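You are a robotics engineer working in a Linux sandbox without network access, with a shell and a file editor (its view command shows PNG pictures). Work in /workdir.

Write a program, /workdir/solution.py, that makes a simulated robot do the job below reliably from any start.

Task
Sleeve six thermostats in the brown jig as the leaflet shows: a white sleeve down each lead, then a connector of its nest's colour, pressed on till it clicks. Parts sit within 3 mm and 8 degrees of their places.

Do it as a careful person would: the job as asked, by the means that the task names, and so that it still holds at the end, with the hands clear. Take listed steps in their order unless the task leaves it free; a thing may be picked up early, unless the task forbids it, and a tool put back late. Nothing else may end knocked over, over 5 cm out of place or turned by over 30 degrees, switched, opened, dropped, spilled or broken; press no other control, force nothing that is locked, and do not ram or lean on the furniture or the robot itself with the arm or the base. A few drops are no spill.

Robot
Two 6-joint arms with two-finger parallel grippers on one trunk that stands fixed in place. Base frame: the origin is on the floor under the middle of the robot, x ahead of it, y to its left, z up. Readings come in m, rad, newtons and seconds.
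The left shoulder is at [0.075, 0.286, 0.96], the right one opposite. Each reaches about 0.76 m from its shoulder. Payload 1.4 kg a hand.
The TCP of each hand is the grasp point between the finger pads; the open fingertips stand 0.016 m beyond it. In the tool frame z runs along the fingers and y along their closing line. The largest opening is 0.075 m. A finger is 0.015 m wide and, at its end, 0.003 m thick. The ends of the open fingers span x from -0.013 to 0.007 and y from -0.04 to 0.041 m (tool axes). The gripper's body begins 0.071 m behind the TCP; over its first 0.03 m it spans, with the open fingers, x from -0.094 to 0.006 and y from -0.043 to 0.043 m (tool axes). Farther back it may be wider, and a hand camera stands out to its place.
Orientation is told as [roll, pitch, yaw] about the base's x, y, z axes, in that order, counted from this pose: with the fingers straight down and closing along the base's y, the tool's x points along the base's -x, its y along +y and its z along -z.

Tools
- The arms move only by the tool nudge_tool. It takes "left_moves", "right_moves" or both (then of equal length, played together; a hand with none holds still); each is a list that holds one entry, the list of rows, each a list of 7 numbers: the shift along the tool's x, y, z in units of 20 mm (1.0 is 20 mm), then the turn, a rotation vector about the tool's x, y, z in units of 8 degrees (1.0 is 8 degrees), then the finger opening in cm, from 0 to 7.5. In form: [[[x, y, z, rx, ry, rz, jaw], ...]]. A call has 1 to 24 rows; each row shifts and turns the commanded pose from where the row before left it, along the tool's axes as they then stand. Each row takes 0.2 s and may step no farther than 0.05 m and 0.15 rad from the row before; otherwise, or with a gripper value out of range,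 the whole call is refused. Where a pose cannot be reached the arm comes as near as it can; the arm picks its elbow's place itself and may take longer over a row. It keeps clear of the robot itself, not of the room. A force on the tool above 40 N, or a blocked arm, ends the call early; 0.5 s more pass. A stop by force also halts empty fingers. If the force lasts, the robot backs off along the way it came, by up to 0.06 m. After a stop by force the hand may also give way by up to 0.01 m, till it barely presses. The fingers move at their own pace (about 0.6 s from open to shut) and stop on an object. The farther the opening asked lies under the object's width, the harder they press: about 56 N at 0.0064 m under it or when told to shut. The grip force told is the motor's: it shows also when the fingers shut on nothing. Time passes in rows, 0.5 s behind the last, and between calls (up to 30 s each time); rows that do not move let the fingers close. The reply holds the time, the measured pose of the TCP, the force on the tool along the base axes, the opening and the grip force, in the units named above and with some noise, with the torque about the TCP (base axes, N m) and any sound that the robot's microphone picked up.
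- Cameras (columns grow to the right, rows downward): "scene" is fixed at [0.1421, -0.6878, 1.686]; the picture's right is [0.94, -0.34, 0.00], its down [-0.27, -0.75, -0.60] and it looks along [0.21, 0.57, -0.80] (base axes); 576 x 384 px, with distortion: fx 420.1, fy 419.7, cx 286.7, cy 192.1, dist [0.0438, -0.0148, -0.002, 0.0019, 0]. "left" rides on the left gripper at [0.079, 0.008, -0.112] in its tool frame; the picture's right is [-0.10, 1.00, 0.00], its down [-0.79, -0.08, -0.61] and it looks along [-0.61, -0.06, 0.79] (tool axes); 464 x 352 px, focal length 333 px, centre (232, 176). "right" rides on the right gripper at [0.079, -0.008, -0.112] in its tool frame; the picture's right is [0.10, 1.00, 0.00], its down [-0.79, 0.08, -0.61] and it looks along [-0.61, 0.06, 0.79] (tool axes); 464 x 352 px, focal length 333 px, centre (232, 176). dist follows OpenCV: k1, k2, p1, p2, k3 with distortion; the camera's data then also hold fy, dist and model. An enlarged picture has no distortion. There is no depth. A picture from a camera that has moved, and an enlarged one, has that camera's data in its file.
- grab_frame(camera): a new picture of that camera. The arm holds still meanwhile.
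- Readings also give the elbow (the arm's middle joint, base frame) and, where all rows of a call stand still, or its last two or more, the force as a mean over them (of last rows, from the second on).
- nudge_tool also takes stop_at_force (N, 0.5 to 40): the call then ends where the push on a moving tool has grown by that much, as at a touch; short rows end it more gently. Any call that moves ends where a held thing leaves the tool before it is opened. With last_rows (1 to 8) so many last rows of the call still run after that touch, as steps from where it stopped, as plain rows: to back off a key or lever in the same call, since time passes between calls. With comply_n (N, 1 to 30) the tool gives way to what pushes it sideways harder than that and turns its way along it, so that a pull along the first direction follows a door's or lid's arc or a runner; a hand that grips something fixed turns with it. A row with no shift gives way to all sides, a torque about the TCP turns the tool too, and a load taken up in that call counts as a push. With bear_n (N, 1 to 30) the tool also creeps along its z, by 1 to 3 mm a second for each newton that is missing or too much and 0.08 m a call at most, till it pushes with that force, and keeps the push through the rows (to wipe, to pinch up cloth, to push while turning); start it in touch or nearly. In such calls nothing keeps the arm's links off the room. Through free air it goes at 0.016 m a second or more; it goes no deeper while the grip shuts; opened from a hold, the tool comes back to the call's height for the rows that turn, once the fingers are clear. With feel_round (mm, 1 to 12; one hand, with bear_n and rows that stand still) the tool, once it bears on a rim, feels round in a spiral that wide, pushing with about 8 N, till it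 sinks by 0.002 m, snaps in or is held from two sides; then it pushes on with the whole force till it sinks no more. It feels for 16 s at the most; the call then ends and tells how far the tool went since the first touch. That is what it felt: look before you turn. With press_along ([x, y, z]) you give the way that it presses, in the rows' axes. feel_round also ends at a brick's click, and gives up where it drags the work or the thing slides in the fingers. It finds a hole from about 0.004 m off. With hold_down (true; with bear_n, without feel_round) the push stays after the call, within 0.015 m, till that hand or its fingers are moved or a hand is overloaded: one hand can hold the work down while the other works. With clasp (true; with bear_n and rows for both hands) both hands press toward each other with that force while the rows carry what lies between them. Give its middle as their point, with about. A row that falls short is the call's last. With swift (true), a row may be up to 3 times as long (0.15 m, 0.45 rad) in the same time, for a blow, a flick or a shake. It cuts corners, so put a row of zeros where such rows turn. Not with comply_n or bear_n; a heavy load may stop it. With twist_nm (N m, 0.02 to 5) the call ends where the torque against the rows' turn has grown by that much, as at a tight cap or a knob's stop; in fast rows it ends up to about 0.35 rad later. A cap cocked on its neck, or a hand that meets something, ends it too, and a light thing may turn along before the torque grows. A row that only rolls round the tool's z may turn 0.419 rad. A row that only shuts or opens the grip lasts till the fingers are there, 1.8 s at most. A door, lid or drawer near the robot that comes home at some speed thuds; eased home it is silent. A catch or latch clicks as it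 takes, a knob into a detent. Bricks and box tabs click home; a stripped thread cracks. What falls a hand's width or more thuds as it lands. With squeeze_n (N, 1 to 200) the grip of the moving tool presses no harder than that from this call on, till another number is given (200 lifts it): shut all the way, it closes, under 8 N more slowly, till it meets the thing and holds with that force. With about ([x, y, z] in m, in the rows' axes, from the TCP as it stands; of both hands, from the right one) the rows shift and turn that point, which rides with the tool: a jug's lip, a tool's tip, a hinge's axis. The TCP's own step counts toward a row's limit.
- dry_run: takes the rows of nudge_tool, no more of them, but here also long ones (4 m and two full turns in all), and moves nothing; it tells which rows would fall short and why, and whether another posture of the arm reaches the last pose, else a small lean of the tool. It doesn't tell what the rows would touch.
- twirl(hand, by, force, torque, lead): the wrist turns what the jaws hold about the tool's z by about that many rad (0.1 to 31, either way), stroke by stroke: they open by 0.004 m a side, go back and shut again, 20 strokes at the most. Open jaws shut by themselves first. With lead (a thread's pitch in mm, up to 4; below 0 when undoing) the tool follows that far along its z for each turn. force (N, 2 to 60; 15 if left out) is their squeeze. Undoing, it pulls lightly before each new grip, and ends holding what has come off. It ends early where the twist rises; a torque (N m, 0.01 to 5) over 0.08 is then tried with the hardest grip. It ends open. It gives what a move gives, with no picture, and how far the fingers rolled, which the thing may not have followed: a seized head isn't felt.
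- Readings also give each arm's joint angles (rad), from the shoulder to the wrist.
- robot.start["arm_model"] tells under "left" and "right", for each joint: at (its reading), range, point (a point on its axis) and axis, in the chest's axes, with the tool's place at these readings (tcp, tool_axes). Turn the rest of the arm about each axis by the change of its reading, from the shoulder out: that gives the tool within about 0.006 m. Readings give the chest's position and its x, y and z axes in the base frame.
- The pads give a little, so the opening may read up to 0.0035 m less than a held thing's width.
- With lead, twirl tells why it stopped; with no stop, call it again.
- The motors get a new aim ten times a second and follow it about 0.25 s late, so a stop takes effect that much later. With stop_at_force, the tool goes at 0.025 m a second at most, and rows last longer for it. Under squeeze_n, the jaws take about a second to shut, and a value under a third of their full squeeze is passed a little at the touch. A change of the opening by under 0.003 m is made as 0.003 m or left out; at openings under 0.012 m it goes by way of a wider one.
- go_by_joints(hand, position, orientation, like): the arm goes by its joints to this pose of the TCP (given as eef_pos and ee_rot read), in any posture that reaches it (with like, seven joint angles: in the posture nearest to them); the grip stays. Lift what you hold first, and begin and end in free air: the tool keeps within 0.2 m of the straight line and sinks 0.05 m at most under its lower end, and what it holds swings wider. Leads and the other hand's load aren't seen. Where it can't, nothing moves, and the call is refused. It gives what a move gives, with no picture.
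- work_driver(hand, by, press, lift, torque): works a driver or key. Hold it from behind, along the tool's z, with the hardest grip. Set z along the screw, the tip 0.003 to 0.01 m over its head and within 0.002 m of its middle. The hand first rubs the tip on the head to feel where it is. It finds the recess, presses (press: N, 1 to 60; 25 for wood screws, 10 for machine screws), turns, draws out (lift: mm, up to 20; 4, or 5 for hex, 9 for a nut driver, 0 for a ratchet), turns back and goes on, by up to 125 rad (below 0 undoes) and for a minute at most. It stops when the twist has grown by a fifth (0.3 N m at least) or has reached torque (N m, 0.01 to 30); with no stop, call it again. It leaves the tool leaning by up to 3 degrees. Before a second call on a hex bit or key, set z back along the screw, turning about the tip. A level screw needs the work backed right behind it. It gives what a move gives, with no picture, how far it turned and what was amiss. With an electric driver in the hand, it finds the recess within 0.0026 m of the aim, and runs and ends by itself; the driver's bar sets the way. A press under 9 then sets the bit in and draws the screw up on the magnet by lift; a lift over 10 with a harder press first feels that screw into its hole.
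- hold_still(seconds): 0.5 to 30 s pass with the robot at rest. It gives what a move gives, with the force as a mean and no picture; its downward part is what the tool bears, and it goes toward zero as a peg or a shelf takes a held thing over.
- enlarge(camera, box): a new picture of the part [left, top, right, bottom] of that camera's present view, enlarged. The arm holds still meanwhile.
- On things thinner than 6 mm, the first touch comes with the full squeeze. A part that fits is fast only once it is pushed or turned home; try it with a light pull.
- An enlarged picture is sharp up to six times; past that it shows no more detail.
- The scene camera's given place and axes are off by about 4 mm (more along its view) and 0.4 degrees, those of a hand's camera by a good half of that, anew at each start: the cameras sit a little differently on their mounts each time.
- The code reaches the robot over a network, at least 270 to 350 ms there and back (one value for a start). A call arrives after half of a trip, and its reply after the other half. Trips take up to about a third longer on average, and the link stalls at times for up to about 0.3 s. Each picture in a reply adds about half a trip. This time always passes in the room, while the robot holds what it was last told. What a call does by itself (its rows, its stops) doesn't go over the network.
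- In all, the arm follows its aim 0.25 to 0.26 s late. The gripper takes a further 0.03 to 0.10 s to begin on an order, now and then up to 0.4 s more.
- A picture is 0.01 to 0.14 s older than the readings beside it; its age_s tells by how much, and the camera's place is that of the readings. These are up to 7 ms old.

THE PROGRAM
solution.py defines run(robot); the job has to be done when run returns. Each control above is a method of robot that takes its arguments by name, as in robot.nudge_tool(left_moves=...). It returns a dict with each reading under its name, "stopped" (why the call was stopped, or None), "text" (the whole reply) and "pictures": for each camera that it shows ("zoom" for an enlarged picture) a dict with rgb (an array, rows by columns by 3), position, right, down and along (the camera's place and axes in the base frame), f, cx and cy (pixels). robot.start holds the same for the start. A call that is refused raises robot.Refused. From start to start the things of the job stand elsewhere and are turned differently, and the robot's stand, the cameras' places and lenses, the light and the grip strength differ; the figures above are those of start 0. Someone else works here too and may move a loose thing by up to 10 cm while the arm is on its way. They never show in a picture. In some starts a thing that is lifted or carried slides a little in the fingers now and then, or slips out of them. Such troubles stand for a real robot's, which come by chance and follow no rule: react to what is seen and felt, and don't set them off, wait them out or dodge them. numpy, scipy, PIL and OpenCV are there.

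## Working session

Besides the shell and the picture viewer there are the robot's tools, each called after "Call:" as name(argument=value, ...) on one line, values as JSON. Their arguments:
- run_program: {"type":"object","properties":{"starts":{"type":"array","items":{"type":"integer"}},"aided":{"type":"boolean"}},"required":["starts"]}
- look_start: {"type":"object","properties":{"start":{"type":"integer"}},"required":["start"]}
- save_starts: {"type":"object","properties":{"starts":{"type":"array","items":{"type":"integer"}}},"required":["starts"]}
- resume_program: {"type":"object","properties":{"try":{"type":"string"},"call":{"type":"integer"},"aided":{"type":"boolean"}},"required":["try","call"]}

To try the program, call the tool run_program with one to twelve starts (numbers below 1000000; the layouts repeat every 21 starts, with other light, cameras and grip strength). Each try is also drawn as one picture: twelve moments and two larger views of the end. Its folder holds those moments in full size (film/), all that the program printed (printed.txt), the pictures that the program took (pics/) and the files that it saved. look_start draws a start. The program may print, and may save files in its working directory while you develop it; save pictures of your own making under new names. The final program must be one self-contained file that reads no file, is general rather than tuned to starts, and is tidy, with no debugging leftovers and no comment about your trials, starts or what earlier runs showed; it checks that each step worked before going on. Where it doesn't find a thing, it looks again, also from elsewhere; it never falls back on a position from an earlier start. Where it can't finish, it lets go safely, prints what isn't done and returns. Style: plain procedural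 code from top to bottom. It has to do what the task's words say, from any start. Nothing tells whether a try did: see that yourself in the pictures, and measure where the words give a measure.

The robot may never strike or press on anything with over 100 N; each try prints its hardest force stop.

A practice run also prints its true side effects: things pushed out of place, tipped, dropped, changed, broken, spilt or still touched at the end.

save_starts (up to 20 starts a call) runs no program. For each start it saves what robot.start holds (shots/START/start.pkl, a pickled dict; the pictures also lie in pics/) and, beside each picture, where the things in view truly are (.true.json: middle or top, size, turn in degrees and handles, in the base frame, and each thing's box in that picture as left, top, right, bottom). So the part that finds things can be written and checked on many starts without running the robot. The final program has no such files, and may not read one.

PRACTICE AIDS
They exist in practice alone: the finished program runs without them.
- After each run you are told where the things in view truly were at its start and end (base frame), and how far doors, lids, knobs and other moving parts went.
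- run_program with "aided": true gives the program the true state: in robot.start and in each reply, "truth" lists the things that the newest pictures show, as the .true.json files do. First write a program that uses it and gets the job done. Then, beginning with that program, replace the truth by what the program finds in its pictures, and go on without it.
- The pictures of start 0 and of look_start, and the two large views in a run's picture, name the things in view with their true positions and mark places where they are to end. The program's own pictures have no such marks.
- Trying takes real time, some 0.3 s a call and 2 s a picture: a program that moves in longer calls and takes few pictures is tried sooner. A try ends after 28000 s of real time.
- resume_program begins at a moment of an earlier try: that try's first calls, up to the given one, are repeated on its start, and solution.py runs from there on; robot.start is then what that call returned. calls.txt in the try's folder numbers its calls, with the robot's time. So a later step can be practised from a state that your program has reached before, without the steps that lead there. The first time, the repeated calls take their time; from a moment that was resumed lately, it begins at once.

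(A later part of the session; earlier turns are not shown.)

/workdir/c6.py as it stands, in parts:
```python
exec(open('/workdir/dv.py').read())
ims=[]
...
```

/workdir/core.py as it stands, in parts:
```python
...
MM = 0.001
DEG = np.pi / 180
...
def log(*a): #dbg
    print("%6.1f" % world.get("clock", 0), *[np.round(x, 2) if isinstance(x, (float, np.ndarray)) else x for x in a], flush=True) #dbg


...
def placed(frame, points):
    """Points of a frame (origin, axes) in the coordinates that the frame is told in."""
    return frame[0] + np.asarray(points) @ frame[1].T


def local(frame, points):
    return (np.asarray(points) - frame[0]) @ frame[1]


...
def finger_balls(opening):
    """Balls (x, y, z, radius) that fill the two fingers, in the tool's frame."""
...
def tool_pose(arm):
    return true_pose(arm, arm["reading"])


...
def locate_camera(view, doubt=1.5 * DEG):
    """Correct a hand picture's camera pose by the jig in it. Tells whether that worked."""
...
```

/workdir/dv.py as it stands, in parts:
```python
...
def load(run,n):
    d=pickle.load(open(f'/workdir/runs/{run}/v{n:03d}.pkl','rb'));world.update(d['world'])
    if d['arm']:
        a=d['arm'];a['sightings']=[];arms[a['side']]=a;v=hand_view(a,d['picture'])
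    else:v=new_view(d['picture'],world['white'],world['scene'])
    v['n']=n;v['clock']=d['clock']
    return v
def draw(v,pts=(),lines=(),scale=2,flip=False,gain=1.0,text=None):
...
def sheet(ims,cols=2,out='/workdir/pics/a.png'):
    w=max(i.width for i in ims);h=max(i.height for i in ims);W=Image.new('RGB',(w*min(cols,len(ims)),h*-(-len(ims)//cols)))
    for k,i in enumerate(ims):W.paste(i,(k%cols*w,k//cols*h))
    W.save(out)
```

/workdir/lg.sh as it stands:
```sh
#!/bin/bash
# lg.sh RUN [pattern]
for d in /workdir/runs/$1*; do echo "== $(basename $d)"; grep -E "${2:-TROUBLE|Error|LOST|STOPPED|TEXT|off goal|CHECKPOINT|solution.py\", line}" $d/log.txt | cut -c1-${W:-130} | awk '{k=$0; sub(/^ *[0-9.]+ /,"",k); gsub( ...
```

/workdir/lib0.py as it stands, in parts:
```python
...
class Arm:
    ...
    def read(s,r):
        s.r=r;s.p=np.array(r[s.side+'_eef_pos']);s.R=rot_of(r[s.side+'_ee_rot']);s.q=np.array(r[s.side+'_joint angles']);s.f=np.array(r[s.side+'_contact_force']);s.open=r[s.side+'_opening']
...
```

```bash
cd /workdir; cat runs/028_*/log.txt | grep -E "TROUBLE|STOPPED|LOST|TEXT|off goal" | sed -E 's/^ *[0-9.]+ +//; s/[-0-9.]+//g; s/left|right/X/g' | cut -c1-120 | sort | uniq -c | sort -rn; W=110 N=22 ./lg.sh 028_start0; W=110 N=22 ./lg.sh 028_start6
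```

```text
     54 TROUBLE: the sleeve cannot be put down as it is held
     53 TROUBLE: the thermostat cannot be put down as it is held
     37 TROUBLE in fit: no second camera can see the nest
     29 TROUBLE: the connector cannot be put down as it is held
     17 TROUBLE: the thermostat is not between the fingers
     13 TROUBLE in fit: the lead does not show
     12 TROUBLE: a thermostat does not show where it should
     11 TROUBLE in fit: the thermostat in the hand could not be made out
     10 TROUBLE in fit: the thermostat did not go into its nest
      8 TROUBLE: the lead does not show
      8 TROUBLE: the fingers did not close on the thermostat
      7 TROUBLE: no second camera can see the nest
      7 TEXT nudge_tool ['X hand out of reach, approached as far as the arm can: row  (row : the arm is stretched; short by  m a
      6 TROUBLE: no free way for the X arm
      6 TEXT nudge_tool ['heard: snap']
      6 TEXT nudge_tool ['X hand out of reach, approached as far as the arm can: row  (row : joint  at its end ( is at the shoul
      3 TROUBLE: the thermostat lies otherwise than was thought
      3 TROUBLE: the thermostat cannot be brought to its nest as it is held
      3 TROUBLE: a thermostat is no longer where it was
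      2 off goal X [    ] [    ]
      2 TROUBLE: a connector is no longer where it was
      2 TEXT nudge_tool ["X hand out of reach, approached as far as the arm can: row  (row : the arm can't take that pose from t
      1 off goal X [   ] [  ]
      1 off goal X [     ] [     ]
      1 TROUBLE: the thermostat in the hand could not be made out
      1 TROUBLE: the thermostat did not go into its nest
      1 TROUBLE: a part slipped out of the X hand
      1 TROUBLE in fit: the sleeve did not go onto the lead
      1 TROUBLE in fit: the connector did not go onto the lead
      1 TEXT nudge_tool ['stopped in row  (X hand): the force on the tool passed its limit at  N (the readings are from after th
      1 STOPPED X stopped in row  (X hand): the force on the tool passed its limit at  N (the readings are from after the stop);
      1 LOST thermostat [  ]
== 028_start0
  70.2 CHECKPOINT ready
 273.7 TROUBLE in fit: the thermostat in the hand could not be made out
 286.3 TROUBLE in fit: no second camera can see the nest
 295.1 TROUBLE: no second camera can see the nest
 318.3    TEXT nudge_tool ['stopped in row 1 (right hand): the force on the tool passed its limit at 40 N (the
 319.4 STOPPED right stopped in row 1 (right hand): the force on the tool passed its limit at 40 N (the readin
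 860.8 TROUBLE in fit: the thermostat in the hand could not be made out
 928.0 TROUBLE in fit: the thermostat did not go into its nest
 931.4 TROUBLE: the thermostat cannot be brought to its nest as it is held
 931.4 TROUBLE: the thermostat cannot be put down as it is held
 931.4 CHECKPOINT thermostat
 931.4 TROUBLE: the thermostat cannot be put down as it is held
 931.4 CHECKPOINT sleeve
 931.4 CHECKPOINT connector
== 028_start6
  77.0 CHECKPOINT ready
 214.0 TROUBLE in fit: no second camera can see the nest
 225.4 TROUBLE: no second camera can see the nest
 334.6 TROUBLE: a thermostat is no longer where it was
 365.6 off goal right [ 2.6  -0.63  4.66] [ 0.1  -0.66  0.26]
 377.0 TROUBLE: the fingers did not close on the thermostat
 476.4    TEXT nudge_tool ['right hand out of reach, approached as far as the arm can: row 7 (row 7: the arm i
 482.0 off goal right [ 6.3  -2.01 -2.83] [-0.22  0.3  -0.06]
 482.0 TROUBLE: the thermostat is not between the fingers
 482.0    TEXT nudge_tool ['right hand out of reach, approached as far as the arm can: row 23 (row 23: joint 4
 490.4    TEXT nudge_tool ['right hand out of reach, approached as far as the arm can: row 1 (row 1: joint 4 a
 493.9 off goal right [-1.19  5.07  5.65] [-0.64  1.05  0.49]
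 504.4 TROUBLE: the thermostat is not between the fingers
 526.8    TEXT nudge_tool ["right hand out of reach, approached as far as the arm can: row 6 (row 6: the arm c
 543.7 off goal right [-1.21  2.39 -4.22] [0.32 0.31 0.32]
 546.5 TROUBLE: the thermostat is not between the fingers
 571.0 TROUBLE: the fingers did not close on the thermostat
 571.0    TEXT nudge_tool ["right hand out of reach, approached as far as the arm can: row 6 (row 6: the arm c
 597.3 TROUBLE: the fingers did not close on the thermostat
 597.3    TEXT nudge_tool ['right hand out of reach, approached as far as the arm can: row 20 (row 20: joint 4
 617.0 TROUBLE: the thermostat is not between the fingers
 646.0 TROUBLE: the fingers did not close on the thermostat
```

```bash
cd /workdir && cat > lr.sh <<'E'
#!/bin/bash
# lr.sh RUN t0 t1 [exclude]
awk -v a=$2 -v b=$3 '$1+0>=a && $1+0<=b' /workdir/runs/$1/log.txt | grep -vE "${4:-   lower|either|Trying}" | sed -E 's/ +/ /g' | cut -c1-${W:-150}
E
chmod +x lr.sh; ./lr.sh 028_start0 245 330; echo; ./lr.sh 028_start0 835 932; echo;  ./lr.sh 028_start6 195 226;  ./lr.sh 028_start6 345 380; W=250 ./lr.sh 028_start6 465 575
```

```text
 250.7 shut thermostat 0.8
 250.7 held 48 [-1.17 1.08 0.95] 0.91
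 273.7 thermostat [49, 50] [True, True] [-0.9 1.54 0.2 ] [4.43 1.44 2.68] 0.26
 273.7 TROUBLE in fit: the thermostat in the hand could not be made out
 286.3 TROUBLE in fit: no second camera can see the nest
 288.7 TROUBLE in fit: no second camera can see the nest
 291.2 TROUBLE in fit: no second camera can see the nest
 293.8 TROUBLE in fit: no second camera can see the nest
 295.1 TROUBLE: no second camera can see the nest
 318.3 TEXT nudge_tool ['stopped in row 1 (right hand): the force on the tool passed its limit at 40 N (the readings are from after the stop); the com
 319.4 STOPPED right stopped in row 1 (right hand): the force on the tool passed its limit at 40 N (the readings are from after the stop); the command
 325.8 examined thermostat yellow [ 269.83 -151.13 747. ] 59.15 1.0 0.88

 860.8 thermostat [124, 125] [True, True] [ 32.91 -17.75 -27.67] [12.23 15.68 2.45] 0.0
 860.8 TROUBLE in fit: the thermostat in the hand could not be made out
 871.3 thermostat [126, 127] [True, True] [-6.68 5.8 10.06] [ 6.86 8.25 11.02] 0.38
 871.3 TROUBLE in fit: the thermostat in the hand could not be made out
 881.5 thermostat [128, 129] [True, True] [-5.46 4.48 9.23] [6.31 7.57 9. ] 0.77
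 888.7 thermostat [130, 131] [True, True] [-0.15 0.97 1.96] [0.36 0.32 0.73] 0.77
 928.0 thermostat [132, 133] [True, True] [-4.7 5.25 0.27] [ 10.71 9.2 -16.69] 0.73
 928.0 seated? [-5.27 1.98 9.62] [ 11.01 11.68 -16.33]
 928.0 TROUBLE in fit: the thermostat did not go into its nest
 931.4 TROUBLE: the thermostat cannot be brought to its nest as it is held
 931.4 TROUBLE: the thermostat cannot be put down as it is held
 931.4 TROUBLE: the thermostat cannot be put down as it is held
 931.4 TROUBLE: the thermostat cannot be put down as it is held
 931.4 TROUBLE: the thermostat cannot be put down as it is held
 931.4 TROUBLE: the thermostat cannot be put down as it is held
 931.4 TROUBLE: the thermostat cannot be put down as it is held
 931.4 TROUBLE: the thermostat cannot be put down as it is held
 931.4 TROUBLE: the thermostat cannot be put down as it is held
 931.4 TROUBLE: the thermostat cannot be put down as it is held
 931.4 TROUBLE: the thermostat cannot be put down as it is held
 931.4 TROUBLE: the thermostat cannot be put down as it is held
 931.4 TROUBLE: the thermostat cannot be put down as it is held
 931.4 TROUBLE: the thermostat cannot be put down as it is held
 931.4 TROUBLE: the thermostat cannot be put down as it is held
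 931.4 TROUBLE: the thermostat cannot be put down as it is held
 931.4 TROUBLE: the thermostat cannot be put down as it is held
 931.4 TROUBLE: the thermostat cannot be put down as it is held
 931.4 TROUBLE: the thermostat cannot be put down as it is held
 931.4 TROUBLE: the thermostat cannot be put down as it is held
 931.4 TROUBLE: the thermostat cannot be put down as it is held
 931.4 TROUBLE: the thermostat cannot be put down as it is held
 931.4 TROUBLE: the thermostat cannot be put down as it is held
 931.4 TROUBLE: the thermostat cannot be put down as it is held
 931.4 CHECKPOINT thermostat
 931.4 TROUBLE: the thermostat cannot be put down as it is held
 931.4 TROUBLE: the thermostat cannot be put down as it is held
 931.4 TROUBLE: the thermostat cannot be put down as it is held
 931.4 TROUBLE: the thermostat cannot be put down as it is held
 931.4 TROUBLE: the thermostat cannot be put down as it is held
 931.4 TROUBLE: the thermostat cannot be put down as it is held
 931.4 TROUBLE: the thermostat cannot be put down as it is held
 931.4 TROUBLE: the thermostat cannot be put down as it is held
 931.4 TROUBLE: the thermostat cannot be put down as it is held
 931.4 TROUBLE: the thermostat cannot be put down as it is held
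 931.4 TROUBLE: the thermostat cannot be put down as it is held
 931.4 TROUBLE: the thermostat cannot be put down as it is held
 931.4 TROUBLE: the thermostat cannot be put down as it is held
 931.4 TROUBLE: the thermostat cannot be put down as it is held
 931.4 TROUBLE: the thermostat cannot be put down as it is held
 931.4 TROUBLE: the thermostat cannot be put down as it is held
 931.4 TROUBLE: the thermostat cannot be put down as it is held
 931.4 TROUBLE: the thermostat cannot be put down as it is held
 931.4 TROUBLE: the thermostat cannot be put down as it is held
 931.4 TROUBLE: the thermostat cannot be put down as it is held
 931.4 TROUBLE: the thermostat cannot be put down as it is held
 931.4 TROUBLE: the thermostat cannot be put down as it is held
 931.4 TROUBLE: the thermostat cannot be put down as it is held
 931.4 TROUBLE: the thermostat cannot be put down as it is held
 931.4 TROUBLE: the thermostat cannot be put down as it is held
 931.4 TROUBLE: the thermostat cannot be put down as it is held
 931.4 TROUBLE: the thermostat cannot be put down as it is held
 931.4 TROUBLE: the thermostat cannot be put down as it is held
 931.4 TROUBLE: the thermostat cannot be put down as it is held
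 931.4 TROUBLE: the thermostat cannot be put down as it is held
 931.4 CHECKPOINT sleeve
 931.4 CHECKPOINT connector

 214.0 TROUBLE in fit: no second camera can see the nest
 216.5 TROUBLE in fit: no second camera can see the nest
 219.1 TROUBLE in fit: no second camera can see the nest
 221.6 TROUBLE in fit: no second camera can see the nest
 224.1 TROUBLE in fit: no second camera can see the nest
 225.4 TROUBLE: no second camera can see the nest
 351.2 examined thermostat yellow [ 663.21 -369.08 747. ] 51.08 1.0 0.85
 356.6 examined thermostat yellow [ 665.91 -361.19 747. ] 51.72 1.0 0.89
 356.6 TAKE thermostat yellow right cost 0.67 pitch 40.0 grip [ 0. 0. 32.] 22.4
 365.6 off goal right [ 2.6 -0.63 4.66] [ 0.1 -0.66 0.26]
 369.6 line up 58 [ 1.73 -0.7 3.87] 0.7
 375.7 shut thermostat 0.0
 377.0 TROUBLE: the fingers did not close on the thermostat
 476.4 TEXT nudge_tool ['right hand out of reach, approached as far as the arm can: row 7 (row 7: the arm is stretched; short by 0.007 m and 0.017 rad)']
 478.7 TEXT nudge_tool ['right hand out of reach, approached as far as the arm can: row 1 (row 1: the arm is stretched; short by 0.006 m and 0.017 rad)']
 479.8 TEXT nudge_tool ['right hand out of reach, approached as far as the arm can: row 1 (row 1: the arm is stretched; short by 0.004 m and 0.0 rad)']
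 480.9 TEXT nudge_tool ['right hand out of reach, approached as far as the arm can: row 1 (row 1: the arm is stretched; short by 0.007 m and 0.017 rad)']
 482.0 off goal right [ 6.3 -2.01 -2.83] [-0.22 0.3 -0.06]
 482.0 line up 71 [0. 0. 0.] 0.0
 482.0 TROUBLE: the thermostat is not between the fingers
 482.0 TEXT nudge_tool ['right hand out of reach, approached as far as the arm can: row 23 (row 23: joint 4 at its end (1 is at the shoulder); short by 0.007 m and 0.017 rad)']
 490.4 TEXT nudge_tool ['right hand out of reach, approached as far as the arm can: row 1 (row 1: joint 4 at its end (1 is at the shoulder); short by 0.004 m and 0.017 rad)']
 491.5 TEXT nudge_tool ['right hand out of reach, approached as far as the arm can: row 1 (row 1: joint 4 at its end (1 is at the shoulder); short by 0.003 m and 0.017 rad)']
 493.9 off goal right [-1.19 5.07 5.65] [-0.64 1.05 0.49]
 495.8 examined thermostat yellow [459.7 -9.71 747. ] -0.83 1.0 0.92
 495.8 TAKE thermostat yellow right cost 1.74 pitch 25.0 grip [ 0. -0. 32.] 22.4
 504.4 line up 74 [-2.18 2.58 3.72] 0.45
 504.4 TROUBLE: the thermostat is not between the fingers
 514.4 examined thermostat yellow [ 659.16 -367.87 747. ] 19.49 1.0 0.85
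 514.4 TAKE thermostat yellow right cost 2.72 pitch 47.5 grip [ 0. 0. 32.] 22.4
 526.8 line up 77 [ 16.63 -20.29 -5.55] 0.0
 526.8 TROUBLE: the thermostat is not between the fingers
 526.8 TEXT nudge_tool ["right hand out of reach, approached as far as the arm can: row 6 (row 6: the arm can't take that pose from this posture; short by 0.008 m and 0.0 rad)"]
 534.4 gone thermostat yellow [ 659.16 -367.87 747. ]
 534.4 examined thermostat yellow [ 729.96 -373.24 747. ] -71.05 1.0 0.86
 534.4 TAKE thermostat yellow right cost 3.2 pitch 55.0 grip [ 0. 0. 32.] 22.4
 543.7 off goal right [-1.21 2.39 -4.22] [0.32 0.31 0.32]
 546.5 line up 80 [0. 0. 0.] 0.0
 546.5 TROUBLE: the thermostat is not between the fingers
 552.8 examined thermostat yellow [ 642.01 -351.4 747. ] -2.7 1.0 0.89
 552.8 TAKE thermostat yellow right cost 2.33 pitch 32.5 grip [ 0. 0. 32.] 22.4
 563.8 line up 83 [0.29 2.65 1.35] 0.8
 569.8 shut thermostat 0.0
 571.0 TROUBLE: the fingers did not close on the thermostat
 571.0 TEXT nudge_tool ["right hand out of reach, approached as far as the arm can: row 6 (row 6: the arm can't take that pose from this posture; short by 0.016 m and 0.0 rad)"]
```

```bash
cd /workdir && cat > lr.sh <<'E'
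#!/bin/bash
# lr.sh RUN t0 t1 [exclude]
awk -v a=$2 -v b=$3 '$1+0>=a && $1+0<=b' /workdir/runs/$1/log.txt | grep -vE "${4:-   lower|either|Trying}" | sed -E 's/ +/ /g; s/out of reach, approached as far as the arm can//' | awk '{k=$0; sub(/^ *[0-9.]+ /,"",k); if(k!=p)print; p=k}' | cut -c1-${W:-130} | head -${N:-40}
E
cat > ms.py <<'E'
# ms.py cols scale run:n run:a-b ...
import sys
exec(open('/workdir/dv.py').read())
cols=int(sys.argv[1]);sc=float(sys.argv[2]);ims=[]
for w in sys.argv[3:]:
    if ':' in w:r,w=w.split(':');r=r.replace('_','_start')
    a,b=(w.split('-')+[w])[:2]
    for k in range(int(a),int(b)+1):
        v=load(r,k);ims.append(draw(v,scale=sc*464/v['rgb'].shape[1],flip=bool(v['arm']),gain=float(np.clip(110/np.percentile(v['grey'],70),1,2)),text='%s %d %s t=%.0f'%(r[-2:],k,v['arm']['side'] if v['arm'] else 'scene',v['clock'])))
sheet(ims,cols)
E
python3 ms.py 5 0.65 028_0:48-50 122-124 028_6:58 71 74 83; ./lr.sh 028_start0 305 320 either; grep -h "shut therm" runs/028_*/log.txt | awk '{printf "%s ",$4}'; ./lr.sh 028_start0 800 860
```

```text
 308.6 lower [0.29 0.35 3.58] -0.04 [-0.9 -0.2 1.2]
 309.8 lower [-0.81 -0.12 1.46] -0.14 [-0.8 -0.6 1.5]
 311.1 lower [-0.93 0.02 -0.73] -0.34 [-1.3 -0.6 1.8]
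 312.3 lower [-0.02 0.34 -2.66] -0.24 [-2.3 -0.7 7.2]
 313.5 lower [-0.17 0.58 -3.15] 1.26 [-3. -2.1 15.3]
 314.7 lower [-1.38 1.42 -3.34] 3.06 [-4.1 -2.8 25.5]
 315.9 lower [-2.6 0.89 -5.67] 2.66 [-5.8 -4.5 28.9]
 317.1 lower [-1.11 2.25 -7.53] 2.86 [-5.2 -3.5 26.7]
 318.3 lower [-1.41 1.52 -8.66] 2.66 [-4.2 -3.8 27.3]
 318.3 TEXT nudge_tool ['stopped in row 1 (right hand): the force on the tool passed its limit at 40 N (the readings are from afte
 319.4 STOPPED right stopped in row 1 (right hand): the force on the tool passed its limit at 40 N (the readings are from after th
0.8 0.8 1.0 0.8 0.8 0.8 0.5 0.7 1.0 0.7 1.0 0.7 1.0 0.7 1.0 1.0 0.7 1.0 1.0 1.1 0.9 0.9 0.9 0.9 0.9 1.1 0.9 0.7 1.0 1.2 0.2 1.2 0.7 1.2 0.7 1.2 0.5 1.2 1.2 1.2 1.1 0.8 1.1 0.0 1.1 0.0 0.0 0.1 0.0 0.0 0.0  800.7 thermostat [118, 119] [True, True] [-2.19 2.91 1.68] [ 5.44 3.46 -11.03] 0.85
 808.3 thermostat [120, 121] [True, True] [-3.95 4.33 1.28] [ 4.08 3.88 -3.89] 0.82
 815.7 thermostat [122, 123] [True, True] [-3.89 3.92 1.36] [ 5.05 5.5 -2.93] 0.79
```

View /workdir/pics/a.png

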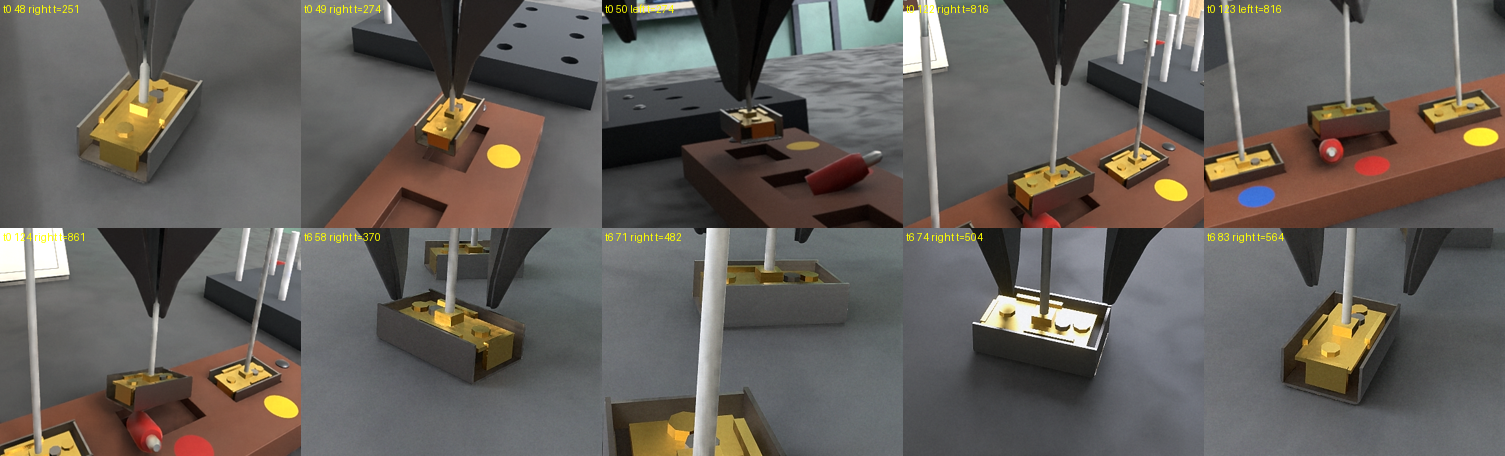

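```bash
cd /workdir && for s in 5 1 12; do echo == $s; grep -B1 -E "TROUBLE|LOST" runs/028_start$s/log.txt | grep -vE "^--|Trying|put down|second camera" | sed -E 's/ +/ /g; s/TROUBLE( in fit)?:/!!/' | cut -c1-95 | awk '/!!|LOST/{print p" => "$0; p=""; next}{p=$0}' | head -26; done
```

```text
== 5
 314.5 seated? [0.48 0.27 2.36] [-0.07 0.17 0.68] =>  314.5 !! the thermostat did not go into its nest
 372.5 shut thermostat 0.2 =>  373.8 !! the fingers did not close on the thermostat
 377.4 gone connector blue [ 501.43 -252.09 758.5 ] =>  377.4 !! a connector is no longer where it was
 597.6 held 102 [ 0.71 -0.33 1.4 ] 0.88 =>  600.5 !! the thermostat cannot be brought to its nest as it is held
 701.3 gone connector blue [ 502.03 -252.34 758.5 ] =>  701.3 !! a connector is no longer where it was
 =>  708.5 !! a thermostat does not show where it should
 =>  713.6 !! a thermostat does not show where it should
 =>  719.7 !! a thermostat does not show where it should
 =>  725.7 !! a thermostat does not show where it should
 773.1 thermostat [127, 128] [True, False] [-0.65 -0.6 0.99] [-0.25 0.65 1.45] 0.51 =>  773.1 !! the thermostat in the hand could not be made out
 788.2 thermostat [131, 132] [True, True] [ 0.05 -0.91 0.24] [ 0.86 -1.79 6.87] 0.51 =>  788.2 !! the thermostat in the hand could not be made out
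 797.8 thermostat [133, 134] [True, True] [-2.52 -1.02 0.7 ] [ 0.55 -1.11 4.69] 0.1 =>  797.8 !! the thermostat in the hand could not be made out
 804.6 thermostat [135, 136] [True, True] [ 0.34 -0.42 -0.19] [-0.32 0.67 6.02] 0.49 =>  804.6 !! the thermostat in the hand could not be made out
 854.3 thermostat [139, 140] [True, True] [-2.11 -1.1 1.09] [-0.14 0.39 11.02] 0.32 =>  854.3 !! the thermostat in the hand could not be made out
 =>  857.9 !! a part slipped out of the left hand
 =>  857.9 LOST thermostat [478.99 -77.25 791.92]
 =>  867.2 !! a thermostat does not show where it should
 =>  872.1 !! a thermostat does not show where it should
 =>  886.4 !! a thermostat does not show where it should
 891.9 gone thermostat yellow [151.64 200.86 747. ] =>  891.9 !! a thermostat is no longer where it was
 923.9 line up 161 [-0.17 -3.53 -0.42] 0.7 =>  923.9 !! the thermostat lies otherwise than was thought
 936.5 line up 164 [-0.21 2.11 -0.08] 0.72 =>  936.5 !! the thermostat lies otherwise than was thought
 950.2 line up 167 [ 0.73 -3.65 -0.15] 0.7 =>  950.2 !! the thermostat lies otherwise than was thought
1031.7 seated? [2.49 2.24 9.79] [ 3.22 8.29 -1.03] => 1031.7 !! the thermostat did not go into its nest
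1078.7 seated? [ 2.4 -0.11 9.33] [-0.11 -1.88 -0.71] => 1078.7 !! the thermostat did not go into its nest
1129.5 thermostat [184, 185] [True, True] [0.36 0.6 0.28] [0.42 2.52 3.78] 0.54 => 1129.5 !! the thermostat in the hand could not be made out
== 1
 307.1 held 55 [-1.84 -0.29 0.65] 0.88 =>  310.2 !! no free way for the right arm
 352.1 held 59 [ 0.31 -0.4 0.3 ] 0.93 =>  355.1 !! no free way for the right arm
 383.2 held 63 [ 0.96 -0.82 0.44] 0.93 =>  386.1 !! no free way for the right arm
 421.8 held 67 [ 0.04 -0.75 0.82] 0.94 =>  424.8 !! no free way for the right arm
 456.7 held 71 [ 0.95 -0.77 0.38] 0.93 =>  459.7 !! no free way for the right arm
 497.0 held 75 [ 0.71 -0.79 0.5 ] 0.93 =>  500.0 !! no free way for the right arm
 870.0 seated? [0.38 0.03 0.76] [ 0.1 -0.75 0.55] =>  883.1 !! a thermostat does not show where it should
 =>  887.6 !! a thermostat does not show where it should
1033.6 lead 156 -2.64 0.3 end -2.6 0.36 => 1033.6 !! the lead does not show
1568.4 lead 220 0.0 0.0 end -6.81 0.27 => 1568.4 !! the lead does not show
1619.6 lead 221 0.0 0.0 end -6.81 0.18 => 1619.6 !! the lead does not show
 => 1621.3 !! the lead does not show
1696.0 lead 226 0.0 0.0 end -4.18 0.25 => 1696.0 !! the lead does not show
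== 12
 798.8 gone thermostat yellow [ 578.2 -254.13 767. ] =>  798.8 !! a thermostat is no longer where it was
1085.8 lead 147 1.24 0.4 end 1.34 0.68 => 1085.8 !! the lead does not show
1161.8 lead 157 -2.29 0.37 end -1.4 0.39 => 1161.8 !! the lead does not show
1236.3 lead 167 0.51 0.34 end 1.68 0.74 => 1236.3 !! the lead does not show
1274.9 lead 171 3.29 0.23 end 3.94 0.25 => 1274.9 !! the lead does not show
1280.0 lead 172 3.46 0.22 end -1.24 0.24 => 1280.0 !! the lead does not show
1285.4 lead 173 -1.36 0.32 end -0.4 0.49 => 1285.4 !! the lead does not show
1292.2 lead 174 -6.11 0.31 end -1.55 0.43 => 1292.2 !! the lead does not show
1298.0 lead 175 -5.59 0.24 end -5.47 0.27 => 1298.0 !! the lead does not show
 => 1299.8 !! the lead does not show
```

```bash
cd /workdir && python3 ms.py 5 0.65 028_5:127-128 133-134 161 028_1:156 220 226 028_12:147 157 167 171-174; grep -E "FITTED" runs/028_*/log.txt | sed -E 's/runs.028_start//; s/.log.txt:/ /; s/FITTED//; s/ +/ /g' | cut -c1-32 | paste - - - -
```

```text
1 1097.4 sleeve 2 4.39	1 1161.8 sleeve 3 0.23	1 1232.1 sleeve 4 0.8	1 1317.2 sleeve 0 8.37
1 1411.1 connector 2 0.43	1 1937.5 connector 0 0.13	1 2024.4 connector 4 0.25	1 2217.8 connector 1 0.06
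12 938.7 sleeve 4 6.66	12 1008.0 sleeve 5 8.64	5 1891.7 sleeve 1 5.76	5 2004.4 sleeve 3 9.0
5 2068.4 sleeve 4 1.08	5 2138.4 sleeve 5 0.87	6 1045.8 sleeve 0 0.13	6 1140.4 sleeve 1 -0.11
6 1211.1 sleeve 2 -0.49	6 1315.0 connector 0 0.31	6 1425.9 connector 1 0.53	
```

View /workdir/pics/a.png

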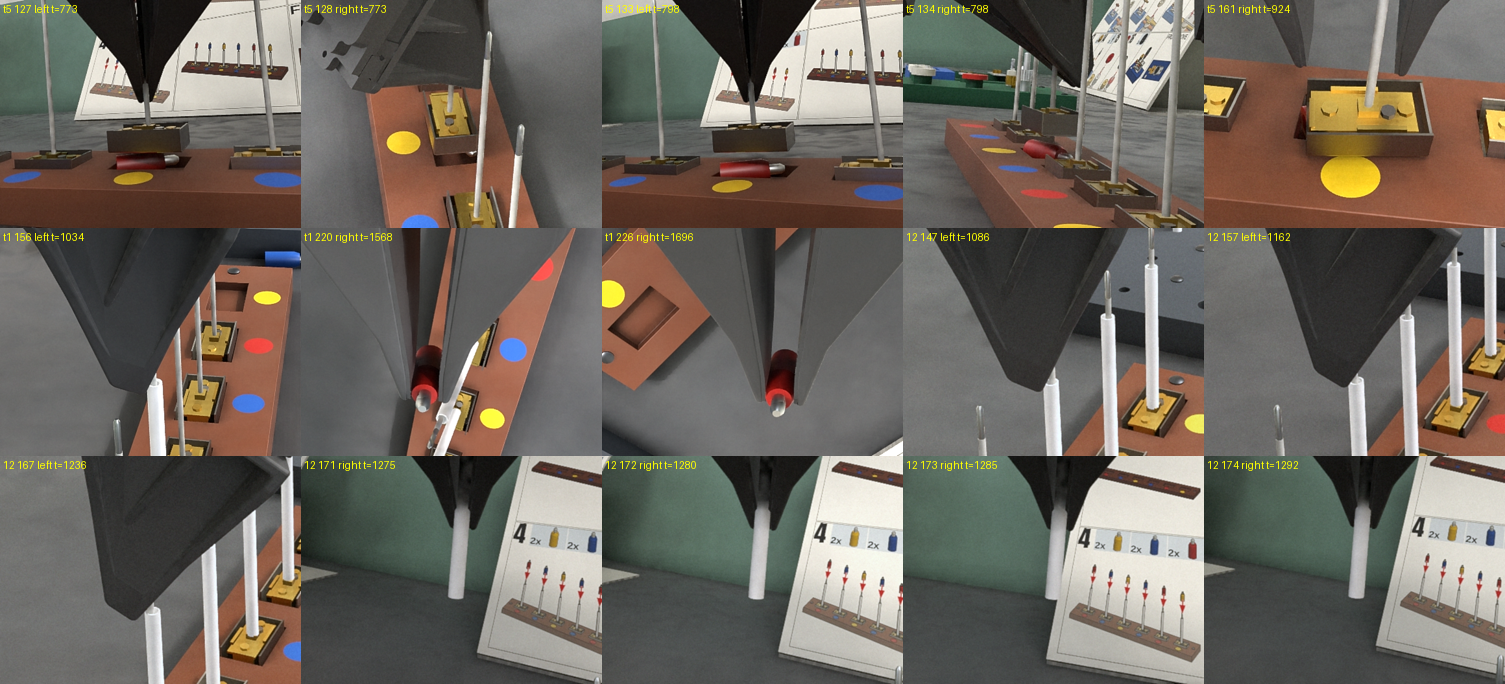

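```bash
cd /workdir && ./lr.sh 028_start6 1430 1545 "lower|either|Trying|   lead" ; grep -E "TAKE|seated|ASIDE" runs/028_start12/log.txt | sed -E 's/ +/ /g' | cut -c1-75 | tail -19 | paste - -; python3 - <<'E'
import pickle,glob,numpy as np
for n in range(60,150):
    d=pickle.load(open(f'/workdir/runs/028_start12/v{n:03d}.pkl','rb'));print(n,int(d['clock']),(d['arm'] or {'side':'S'})['side'][0],end='; ') if n%3==0 else 0
E
```

```text
1442.1 examined connector yellow [ 84.08 -597.22 744.5 ] -128.83 -0.0 0.89
1449.5 examined connector yellow [ 226.14 -757.32 744.5 ] -45.76 -0.0 0.94
1535.0 CHECKPOINT connector
 389.7 TAKE thermostat yellow left cost 0.13 pitch 25.0 grip [ 0. 0. 32.] 2	 452.7 seated? [0.12 0.39 0.94] [ 0.13 -0.22 -0.02]
 464.9 TAKE thermostat yellow left cost 0.12 pitch 17.5 grip [ 0. 0. 32.] 2	 521.5 seated? [-0.07 0.45 0.99] [1.84 0.02 1.2 ]
 539.0 TAKE thermostat yellow left cost 0.65 pitch 40.0 grip [ 0. 0. 32.] 2	 556.5 ASIDE thermostat [596.42 157.24 740. ]
 584.4 TAKE thermostat yellow left cost 0.76 pitch 25.0 grip [ 0. 0. 32.] 2	 653.8 TAKE thermostat yellow left cost 0.65 pitch 25.0 grip [ 0. 0. 32.] 2
 709.1 seated? [0.31 0.27 1.25] [ 2.23 -0.85 -1.02]	 735.1 TAKE thermostat yellow right cost 0.52 pitch 25.0 grip [ 0. 0. 32.] 
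 787.2 seated? [0.46 0.3 1.07] [ 0.29 -0.11 1.25]	 805.0 TAKE thermostat yellow left cost 2.75 pitch 40.0 grip [ 0. 0. 32.] 2
 853.1 seated? [0.73 0.43 0.96] [ 0.55 2.56 -0.03]	 863.7 TAKE sleeve None right cost 0.08 pitch 25.0 grip [ 0. 0. 38.] 25.0
 942.9 TAKE sleeve None right cost 0.08 pitch 25.0 grip [ 0. 0. 38.] 25.0	1011.8 TAKE sleeve None right cost 0.25 pitch 25.0 grip [ 0. 0. 38.] 25.0
1090.2 TAKE sleeve None right cost 0.42 pitch 32.5 grip [ 0. 0. 38.] 25.0	1166.4 TAKE sleeve None right cost 0.66 pitch 40.0 grip [ 0. 0. 38.] 25.0
1241.3 TAKE sleeve None right cost 0.86 pitch 55.0 grip [ 0. 0. 38.] 25.0	
60 389 l; 63 423 l; 66 431 r; 69 464 l; 72 478 l; 75 500 l; 78 521 r; 81 539 l; 84 553 l; 87 591 l; 90 653 l; 93 684 l; 96 691 S; 99 719 l; 102 735 r; 105 768 r; 108 787 l; 111 805 l; 114 834 l; 117 853 r; 120 878 r; 123 903 r; 126 920 l; 129 942 r; 132 965 l; 135 989 r; 138 1011 r; 141 1045 r; 144 1051 l; 147 1085 l; 
```

View /workdir/runs/028_start12/film.png

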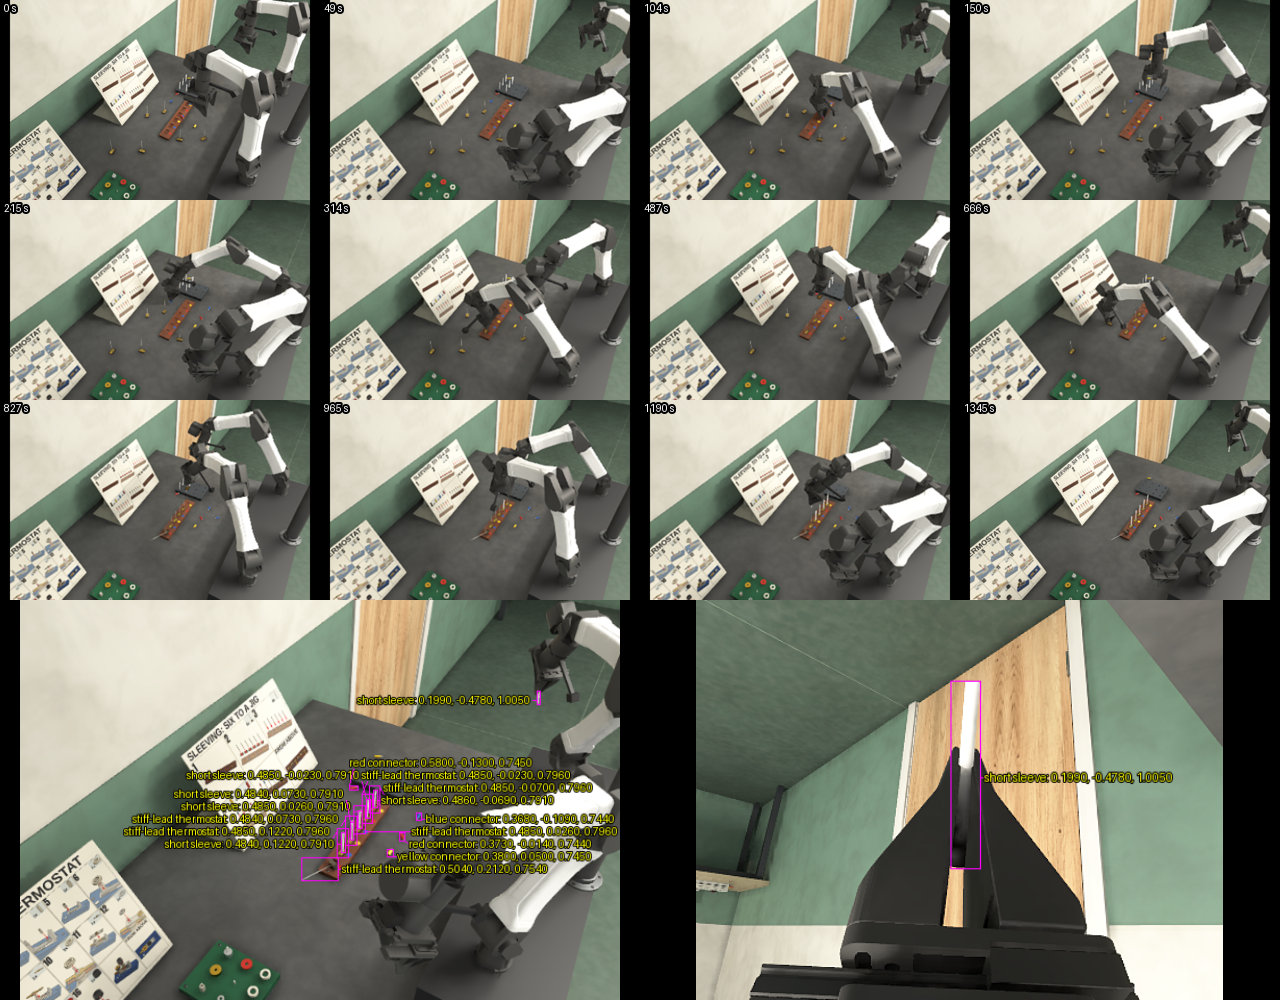

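```bash
cd /workdir && ./lr.sh 028_start6 1375 1426 "lower|either|Trying|over|foot"; ./lr.sh 028_start12 700 806 "lower|either|Trying|over|foot|   lead" ; python3 ms.py 5 0.62 028_12:97 98 99 100 101 028_6:$(grep -E "^14(0|1|2).*(press|lead)" runs/028_start6/log.txt | tail -5 | awk '{printf "%s ",$3}')
```

```text
1380.2 lead 203 -2.09 0.71 end 1.17 0.76
1380.2 lead 204 0.96 0.86 end 6.8 0.48
1380.2 TROUBLE in fit: the connector did not go onto the lead
1386.6 lead 205 4.6 0.55 end 2.81 0.57
1386.6 lead 206 1.22 0.47 end 5.54 0.29
1390.3 lead 207 5.26 0.64 end -5.15 0.79
1390.3 lead 208 0.79 0.66 end -5.93 0.53
1401.7 lead 209 4.8 0.65 end -3.45 0.79
1401.7 lead 210 1.54 0.69 end -4.77 0.52
1404.7 press 211 7.0 [-0.44 0.69 -4.44] [-0.13 -0.03 0. ] 0.85 [-0.2 -0.7 1.4] 12.57
1407.1 press 212 11.0 [ 0.96 0.05 -6.15] [-0.48 -0.11 0. ] 0.86 [-2. 0.5 9.3] 21.79
1409.5 press 213 15.0 [ 1.96 -0.3 -6.96] [-0.65 -0.15 0. ] 0.84 [-1.6 0.5 12.8] 31.88
1412.0 press 214 19.0 [ 3.46 0.75 -8.12] [0.8 0.18 0. ] 0.86 [-2.5 -0.6 17.7] 39.87
1412.0 TEXT nudge_tool ['heard: snap']
1414.3 press 215 23.0 [ 2.7 0.33 -12.5 ] [0.76 0.17 0. ] 0.86 [-0.3 -0.9 16.9] 47.36
1416.9 press 216 27.0 [ 4.6 -0.63 -12.39] [0.78 0.18 0. ] 0.81 [-2.9 0.6 25.7] 59.22
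1425.9 lead 217 1.98 0.53 end -3.23 0.57
1425.9 FITTED connector 1 0.53
 709.1 thermostat [97, 98] [True, True] [0.05 0.29 0.14] [ 1.87 -0.71 -0.8 ] 0.88
 709.1 seated? [0.31 0.27 1.25] [ 2.23 -0.85 -1.02]
 719.7 examined thermostat yellow [314.24 105.46 747. ] -114.54 1.0 0.91
 735.1 examined thermostat yellow [312.66 105.7 747. ] -114.51 1.0 0.93
 735.1 TAKE thermostat yellow right cost 0.52 pitch 25.0 grip [ 0. 0. 32.] 22.4
 746.8 line up 103 [-0.13 1.31 1.48] 0.85
 752.7 shut thermostat 0.9
 752.7 held 104 [ 1.29 -0.22 0.42] 0.85
 768.5 thermostat [105, 106] [True, True] [ 0.05 1.53 -0.53] [ 2.61 -0.42 3.95] 0.87
 787.2 thermostat [107, 108] [True, True] [ 0.28 -0. -0.05] [ 0.16 -0.04 0.88] 0.89
 787.2 seated? [0.46 0.3 1.07] [ 0.29 -0.11 1.25]
 798.8 gone thermostat yellow [ 578.2 -254.13 767. ]
 798.8 TROUBLE: a thermostat is no longer where it was
 805.0 examined thermostat yellow [660.76 402.4 747. ] -85.35 1.0 0.9
 805.0 TAKE thermostat yellow left cost 2.75 pitch 40.0 grip [ 0. 0. 32.] 22.4
```

View /workdir/pics/a.png

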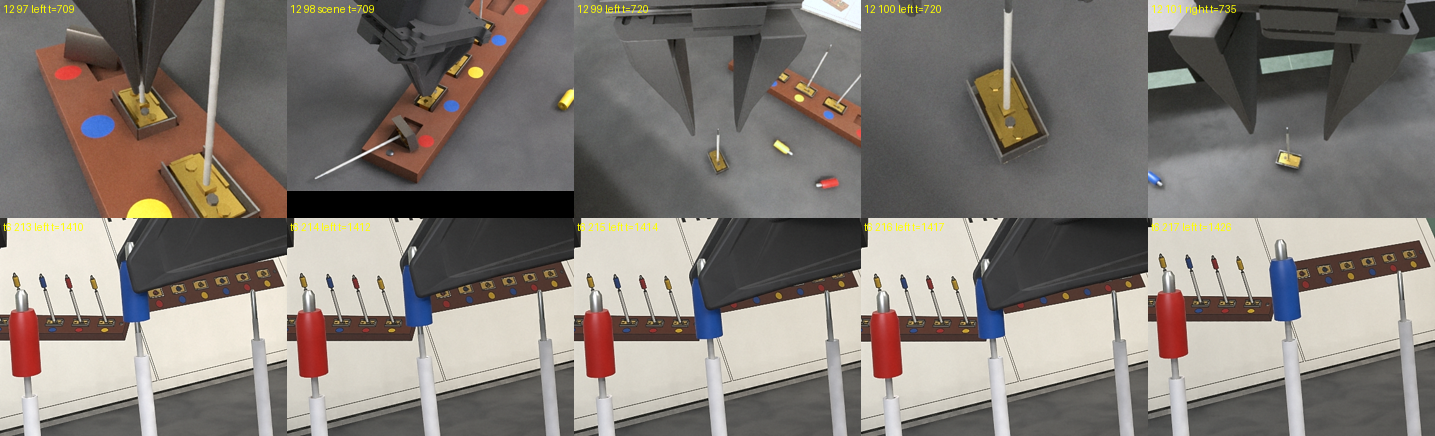

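```bash
cd /workdir && ./lr.sh 028_start12 584 700 "lower|either|Trying|over|foot|   lead"; ./lr.sh 028_start6 1360 1381 "either|Trying" | tail -14; python3 ms.py 5 0.62 028_12:87-89 92-94 028_6:201-204
```

```text
 584.4 examined thermostat yellow [603.28 154.4 747. ] -177.58 1.0 0.9
 584.4 TAKE thermostat yellow left cost 0.76 pitch 25.0 grip [ 0. 0. 32.] 22.4
 591.9 line up 87 [-0.14 1.26 -0.82] 0.88
 598.1 shut thermostat 0.9
 598.1 held 88 [ 0.36 -0.88 0.89] 0.88
 615.6 TROUBLE in fit: no second camera can see the nest
 627.0 TROUBLE: no second camera can see the nest
 653.8 examined thermostat yellow [600.89 158.35 747. ] 179.92 1.0 0.88
 653.8 TAKE thermostat yellow left cost 0.65 pitch 25.0 grip [ 0. 0. 32.] 22.4
 662.5 line up 91 [-1.12 -2.44 -0.08] 0.87
 668.7 shut thermostat 1.1
 668.7 held 92 [0.68 0.41 0.59] 0.88
 681.5 TROUBLE in fit: no second camera can see the nest
 684.0 thermostat [93, 94] [True, True] [-0.25 -1.85 0.95] [ 3.44 -1.27 0.86] 0.88
 691.1 thermostat [95, 96] [True, True] [ 0.04 -0.08 -0.22] [-1.27 0.49 -0.55] 0.88
1371.5 lower [ 0.16 -0.69 3.84] 1.45 [-0.4 -1. 2.4]
1372.8 lower [-0.22 -0.27 1.99] 1.15 [-0.8 -0.6 2. ]
1374.0 lower [-0.09 -0.56 -0.16] 0.45 [-1.7 -0.7 3.1]
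1375.3 lower [ 0.09 -0.66 -0.81] 1.25 [-0.5 -0.6 2.3]
1376.5 lower [-0.08 -0.49 -2.29] 1.25 [ 0.1 -1.5 3.8]
1377.8 lower [ 0.99 -0.58 -2.66] 2.15 [-2.3 -0.2 4. ]
1379.0 lower [ 0.93 -0.18 -2.93] 3.25 [-1.2 -1.5 4. ]
1380.2 lower [ 1.57 -0.26 -2.92] 4.55 [-0.7 -1.6 3.6]
1380.2 lead 203 -2.09 0.71 end 1.17 0.76
1380.2 over 203 part 0.98 0.17 0.0 0.84
1380.2 lead 204 0.96 0.86 end 6.8 0.48
1380.2 over 204 part -0.94 8.07 -0.35 0.85
1380.2 foot [0.33 0.1 1.22] [-1.26 0.63]
1380.2 TROUBLE in fit: the connector did not go onto the lead
```

View /workdir/pics/a.png

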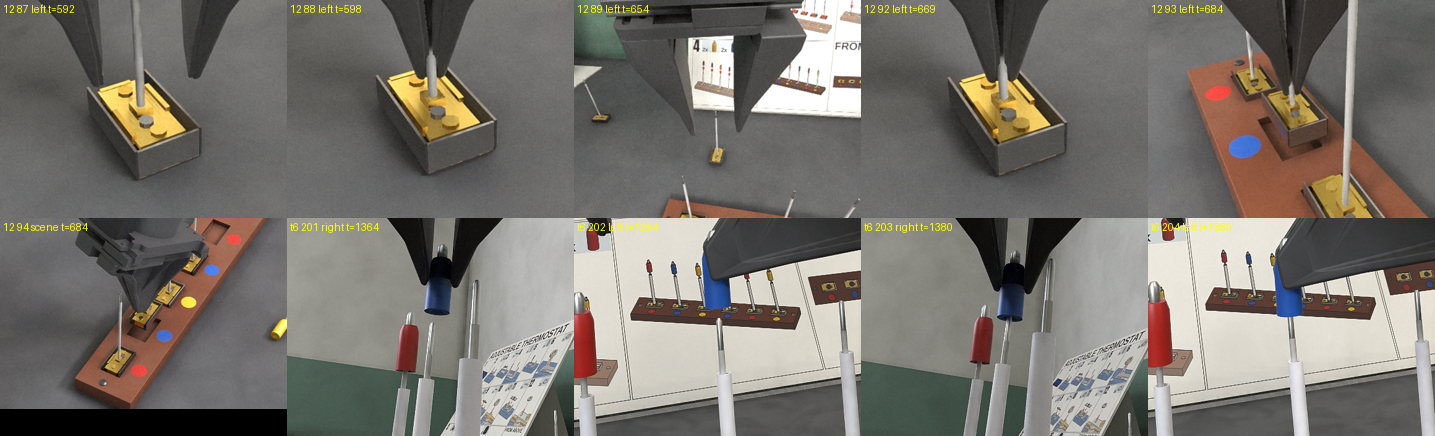

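```bash
cd /workdir && cat > c7.py <<'E'
exec(open('/workdir/dv.py').read())
ims=[]
for run,n0,n in (('028_start12',93,94),('028_start12',97,98),('028_start5',127,128),('028_start12',165,167)):
    h=load(run,n0);arm=h['arm'];v=load(run,n)
    tool=tool_pose(arm)
    if v['arm']:locate_camera(v,1*DEG)
    L=[(placed(tool,np.array([(7,0,16),(-6,0,16),(-34,0,-12),(-95,0,-50),(-95,0,-71),(7,0,-71),(7,0,16)])*MM),'cyan')]
    B=finger_balls(0.0);P=[(placed(tool,np.array([(x,0,z) for x in range(-100,1,20) for z in range(-80,1,20)])*MM),'yellow')]
    L+=[(placed(tool,np.array([(-21+z+.2*t,0,z) for z,t in ((14.5, 3), (0, 5.3), (-16, 9), (-38, 18))])*MM),'red')]
    if n!=167:ims.append(draw(v,P,L,scale=500/v['rgb'].shape[1],flip=bool(v['arm']),gain=1.8))
    print(local(tool,v['pose'][0])*1000)
sheet(ims,3)
E
python3 c7.py
```

```text
[-1002.13   681.04  -628.11]
[-974.14  685.36 -680.41]
[-102.44 -273.24 -289.75]
[ -81.37  315.13 -119.41]
```

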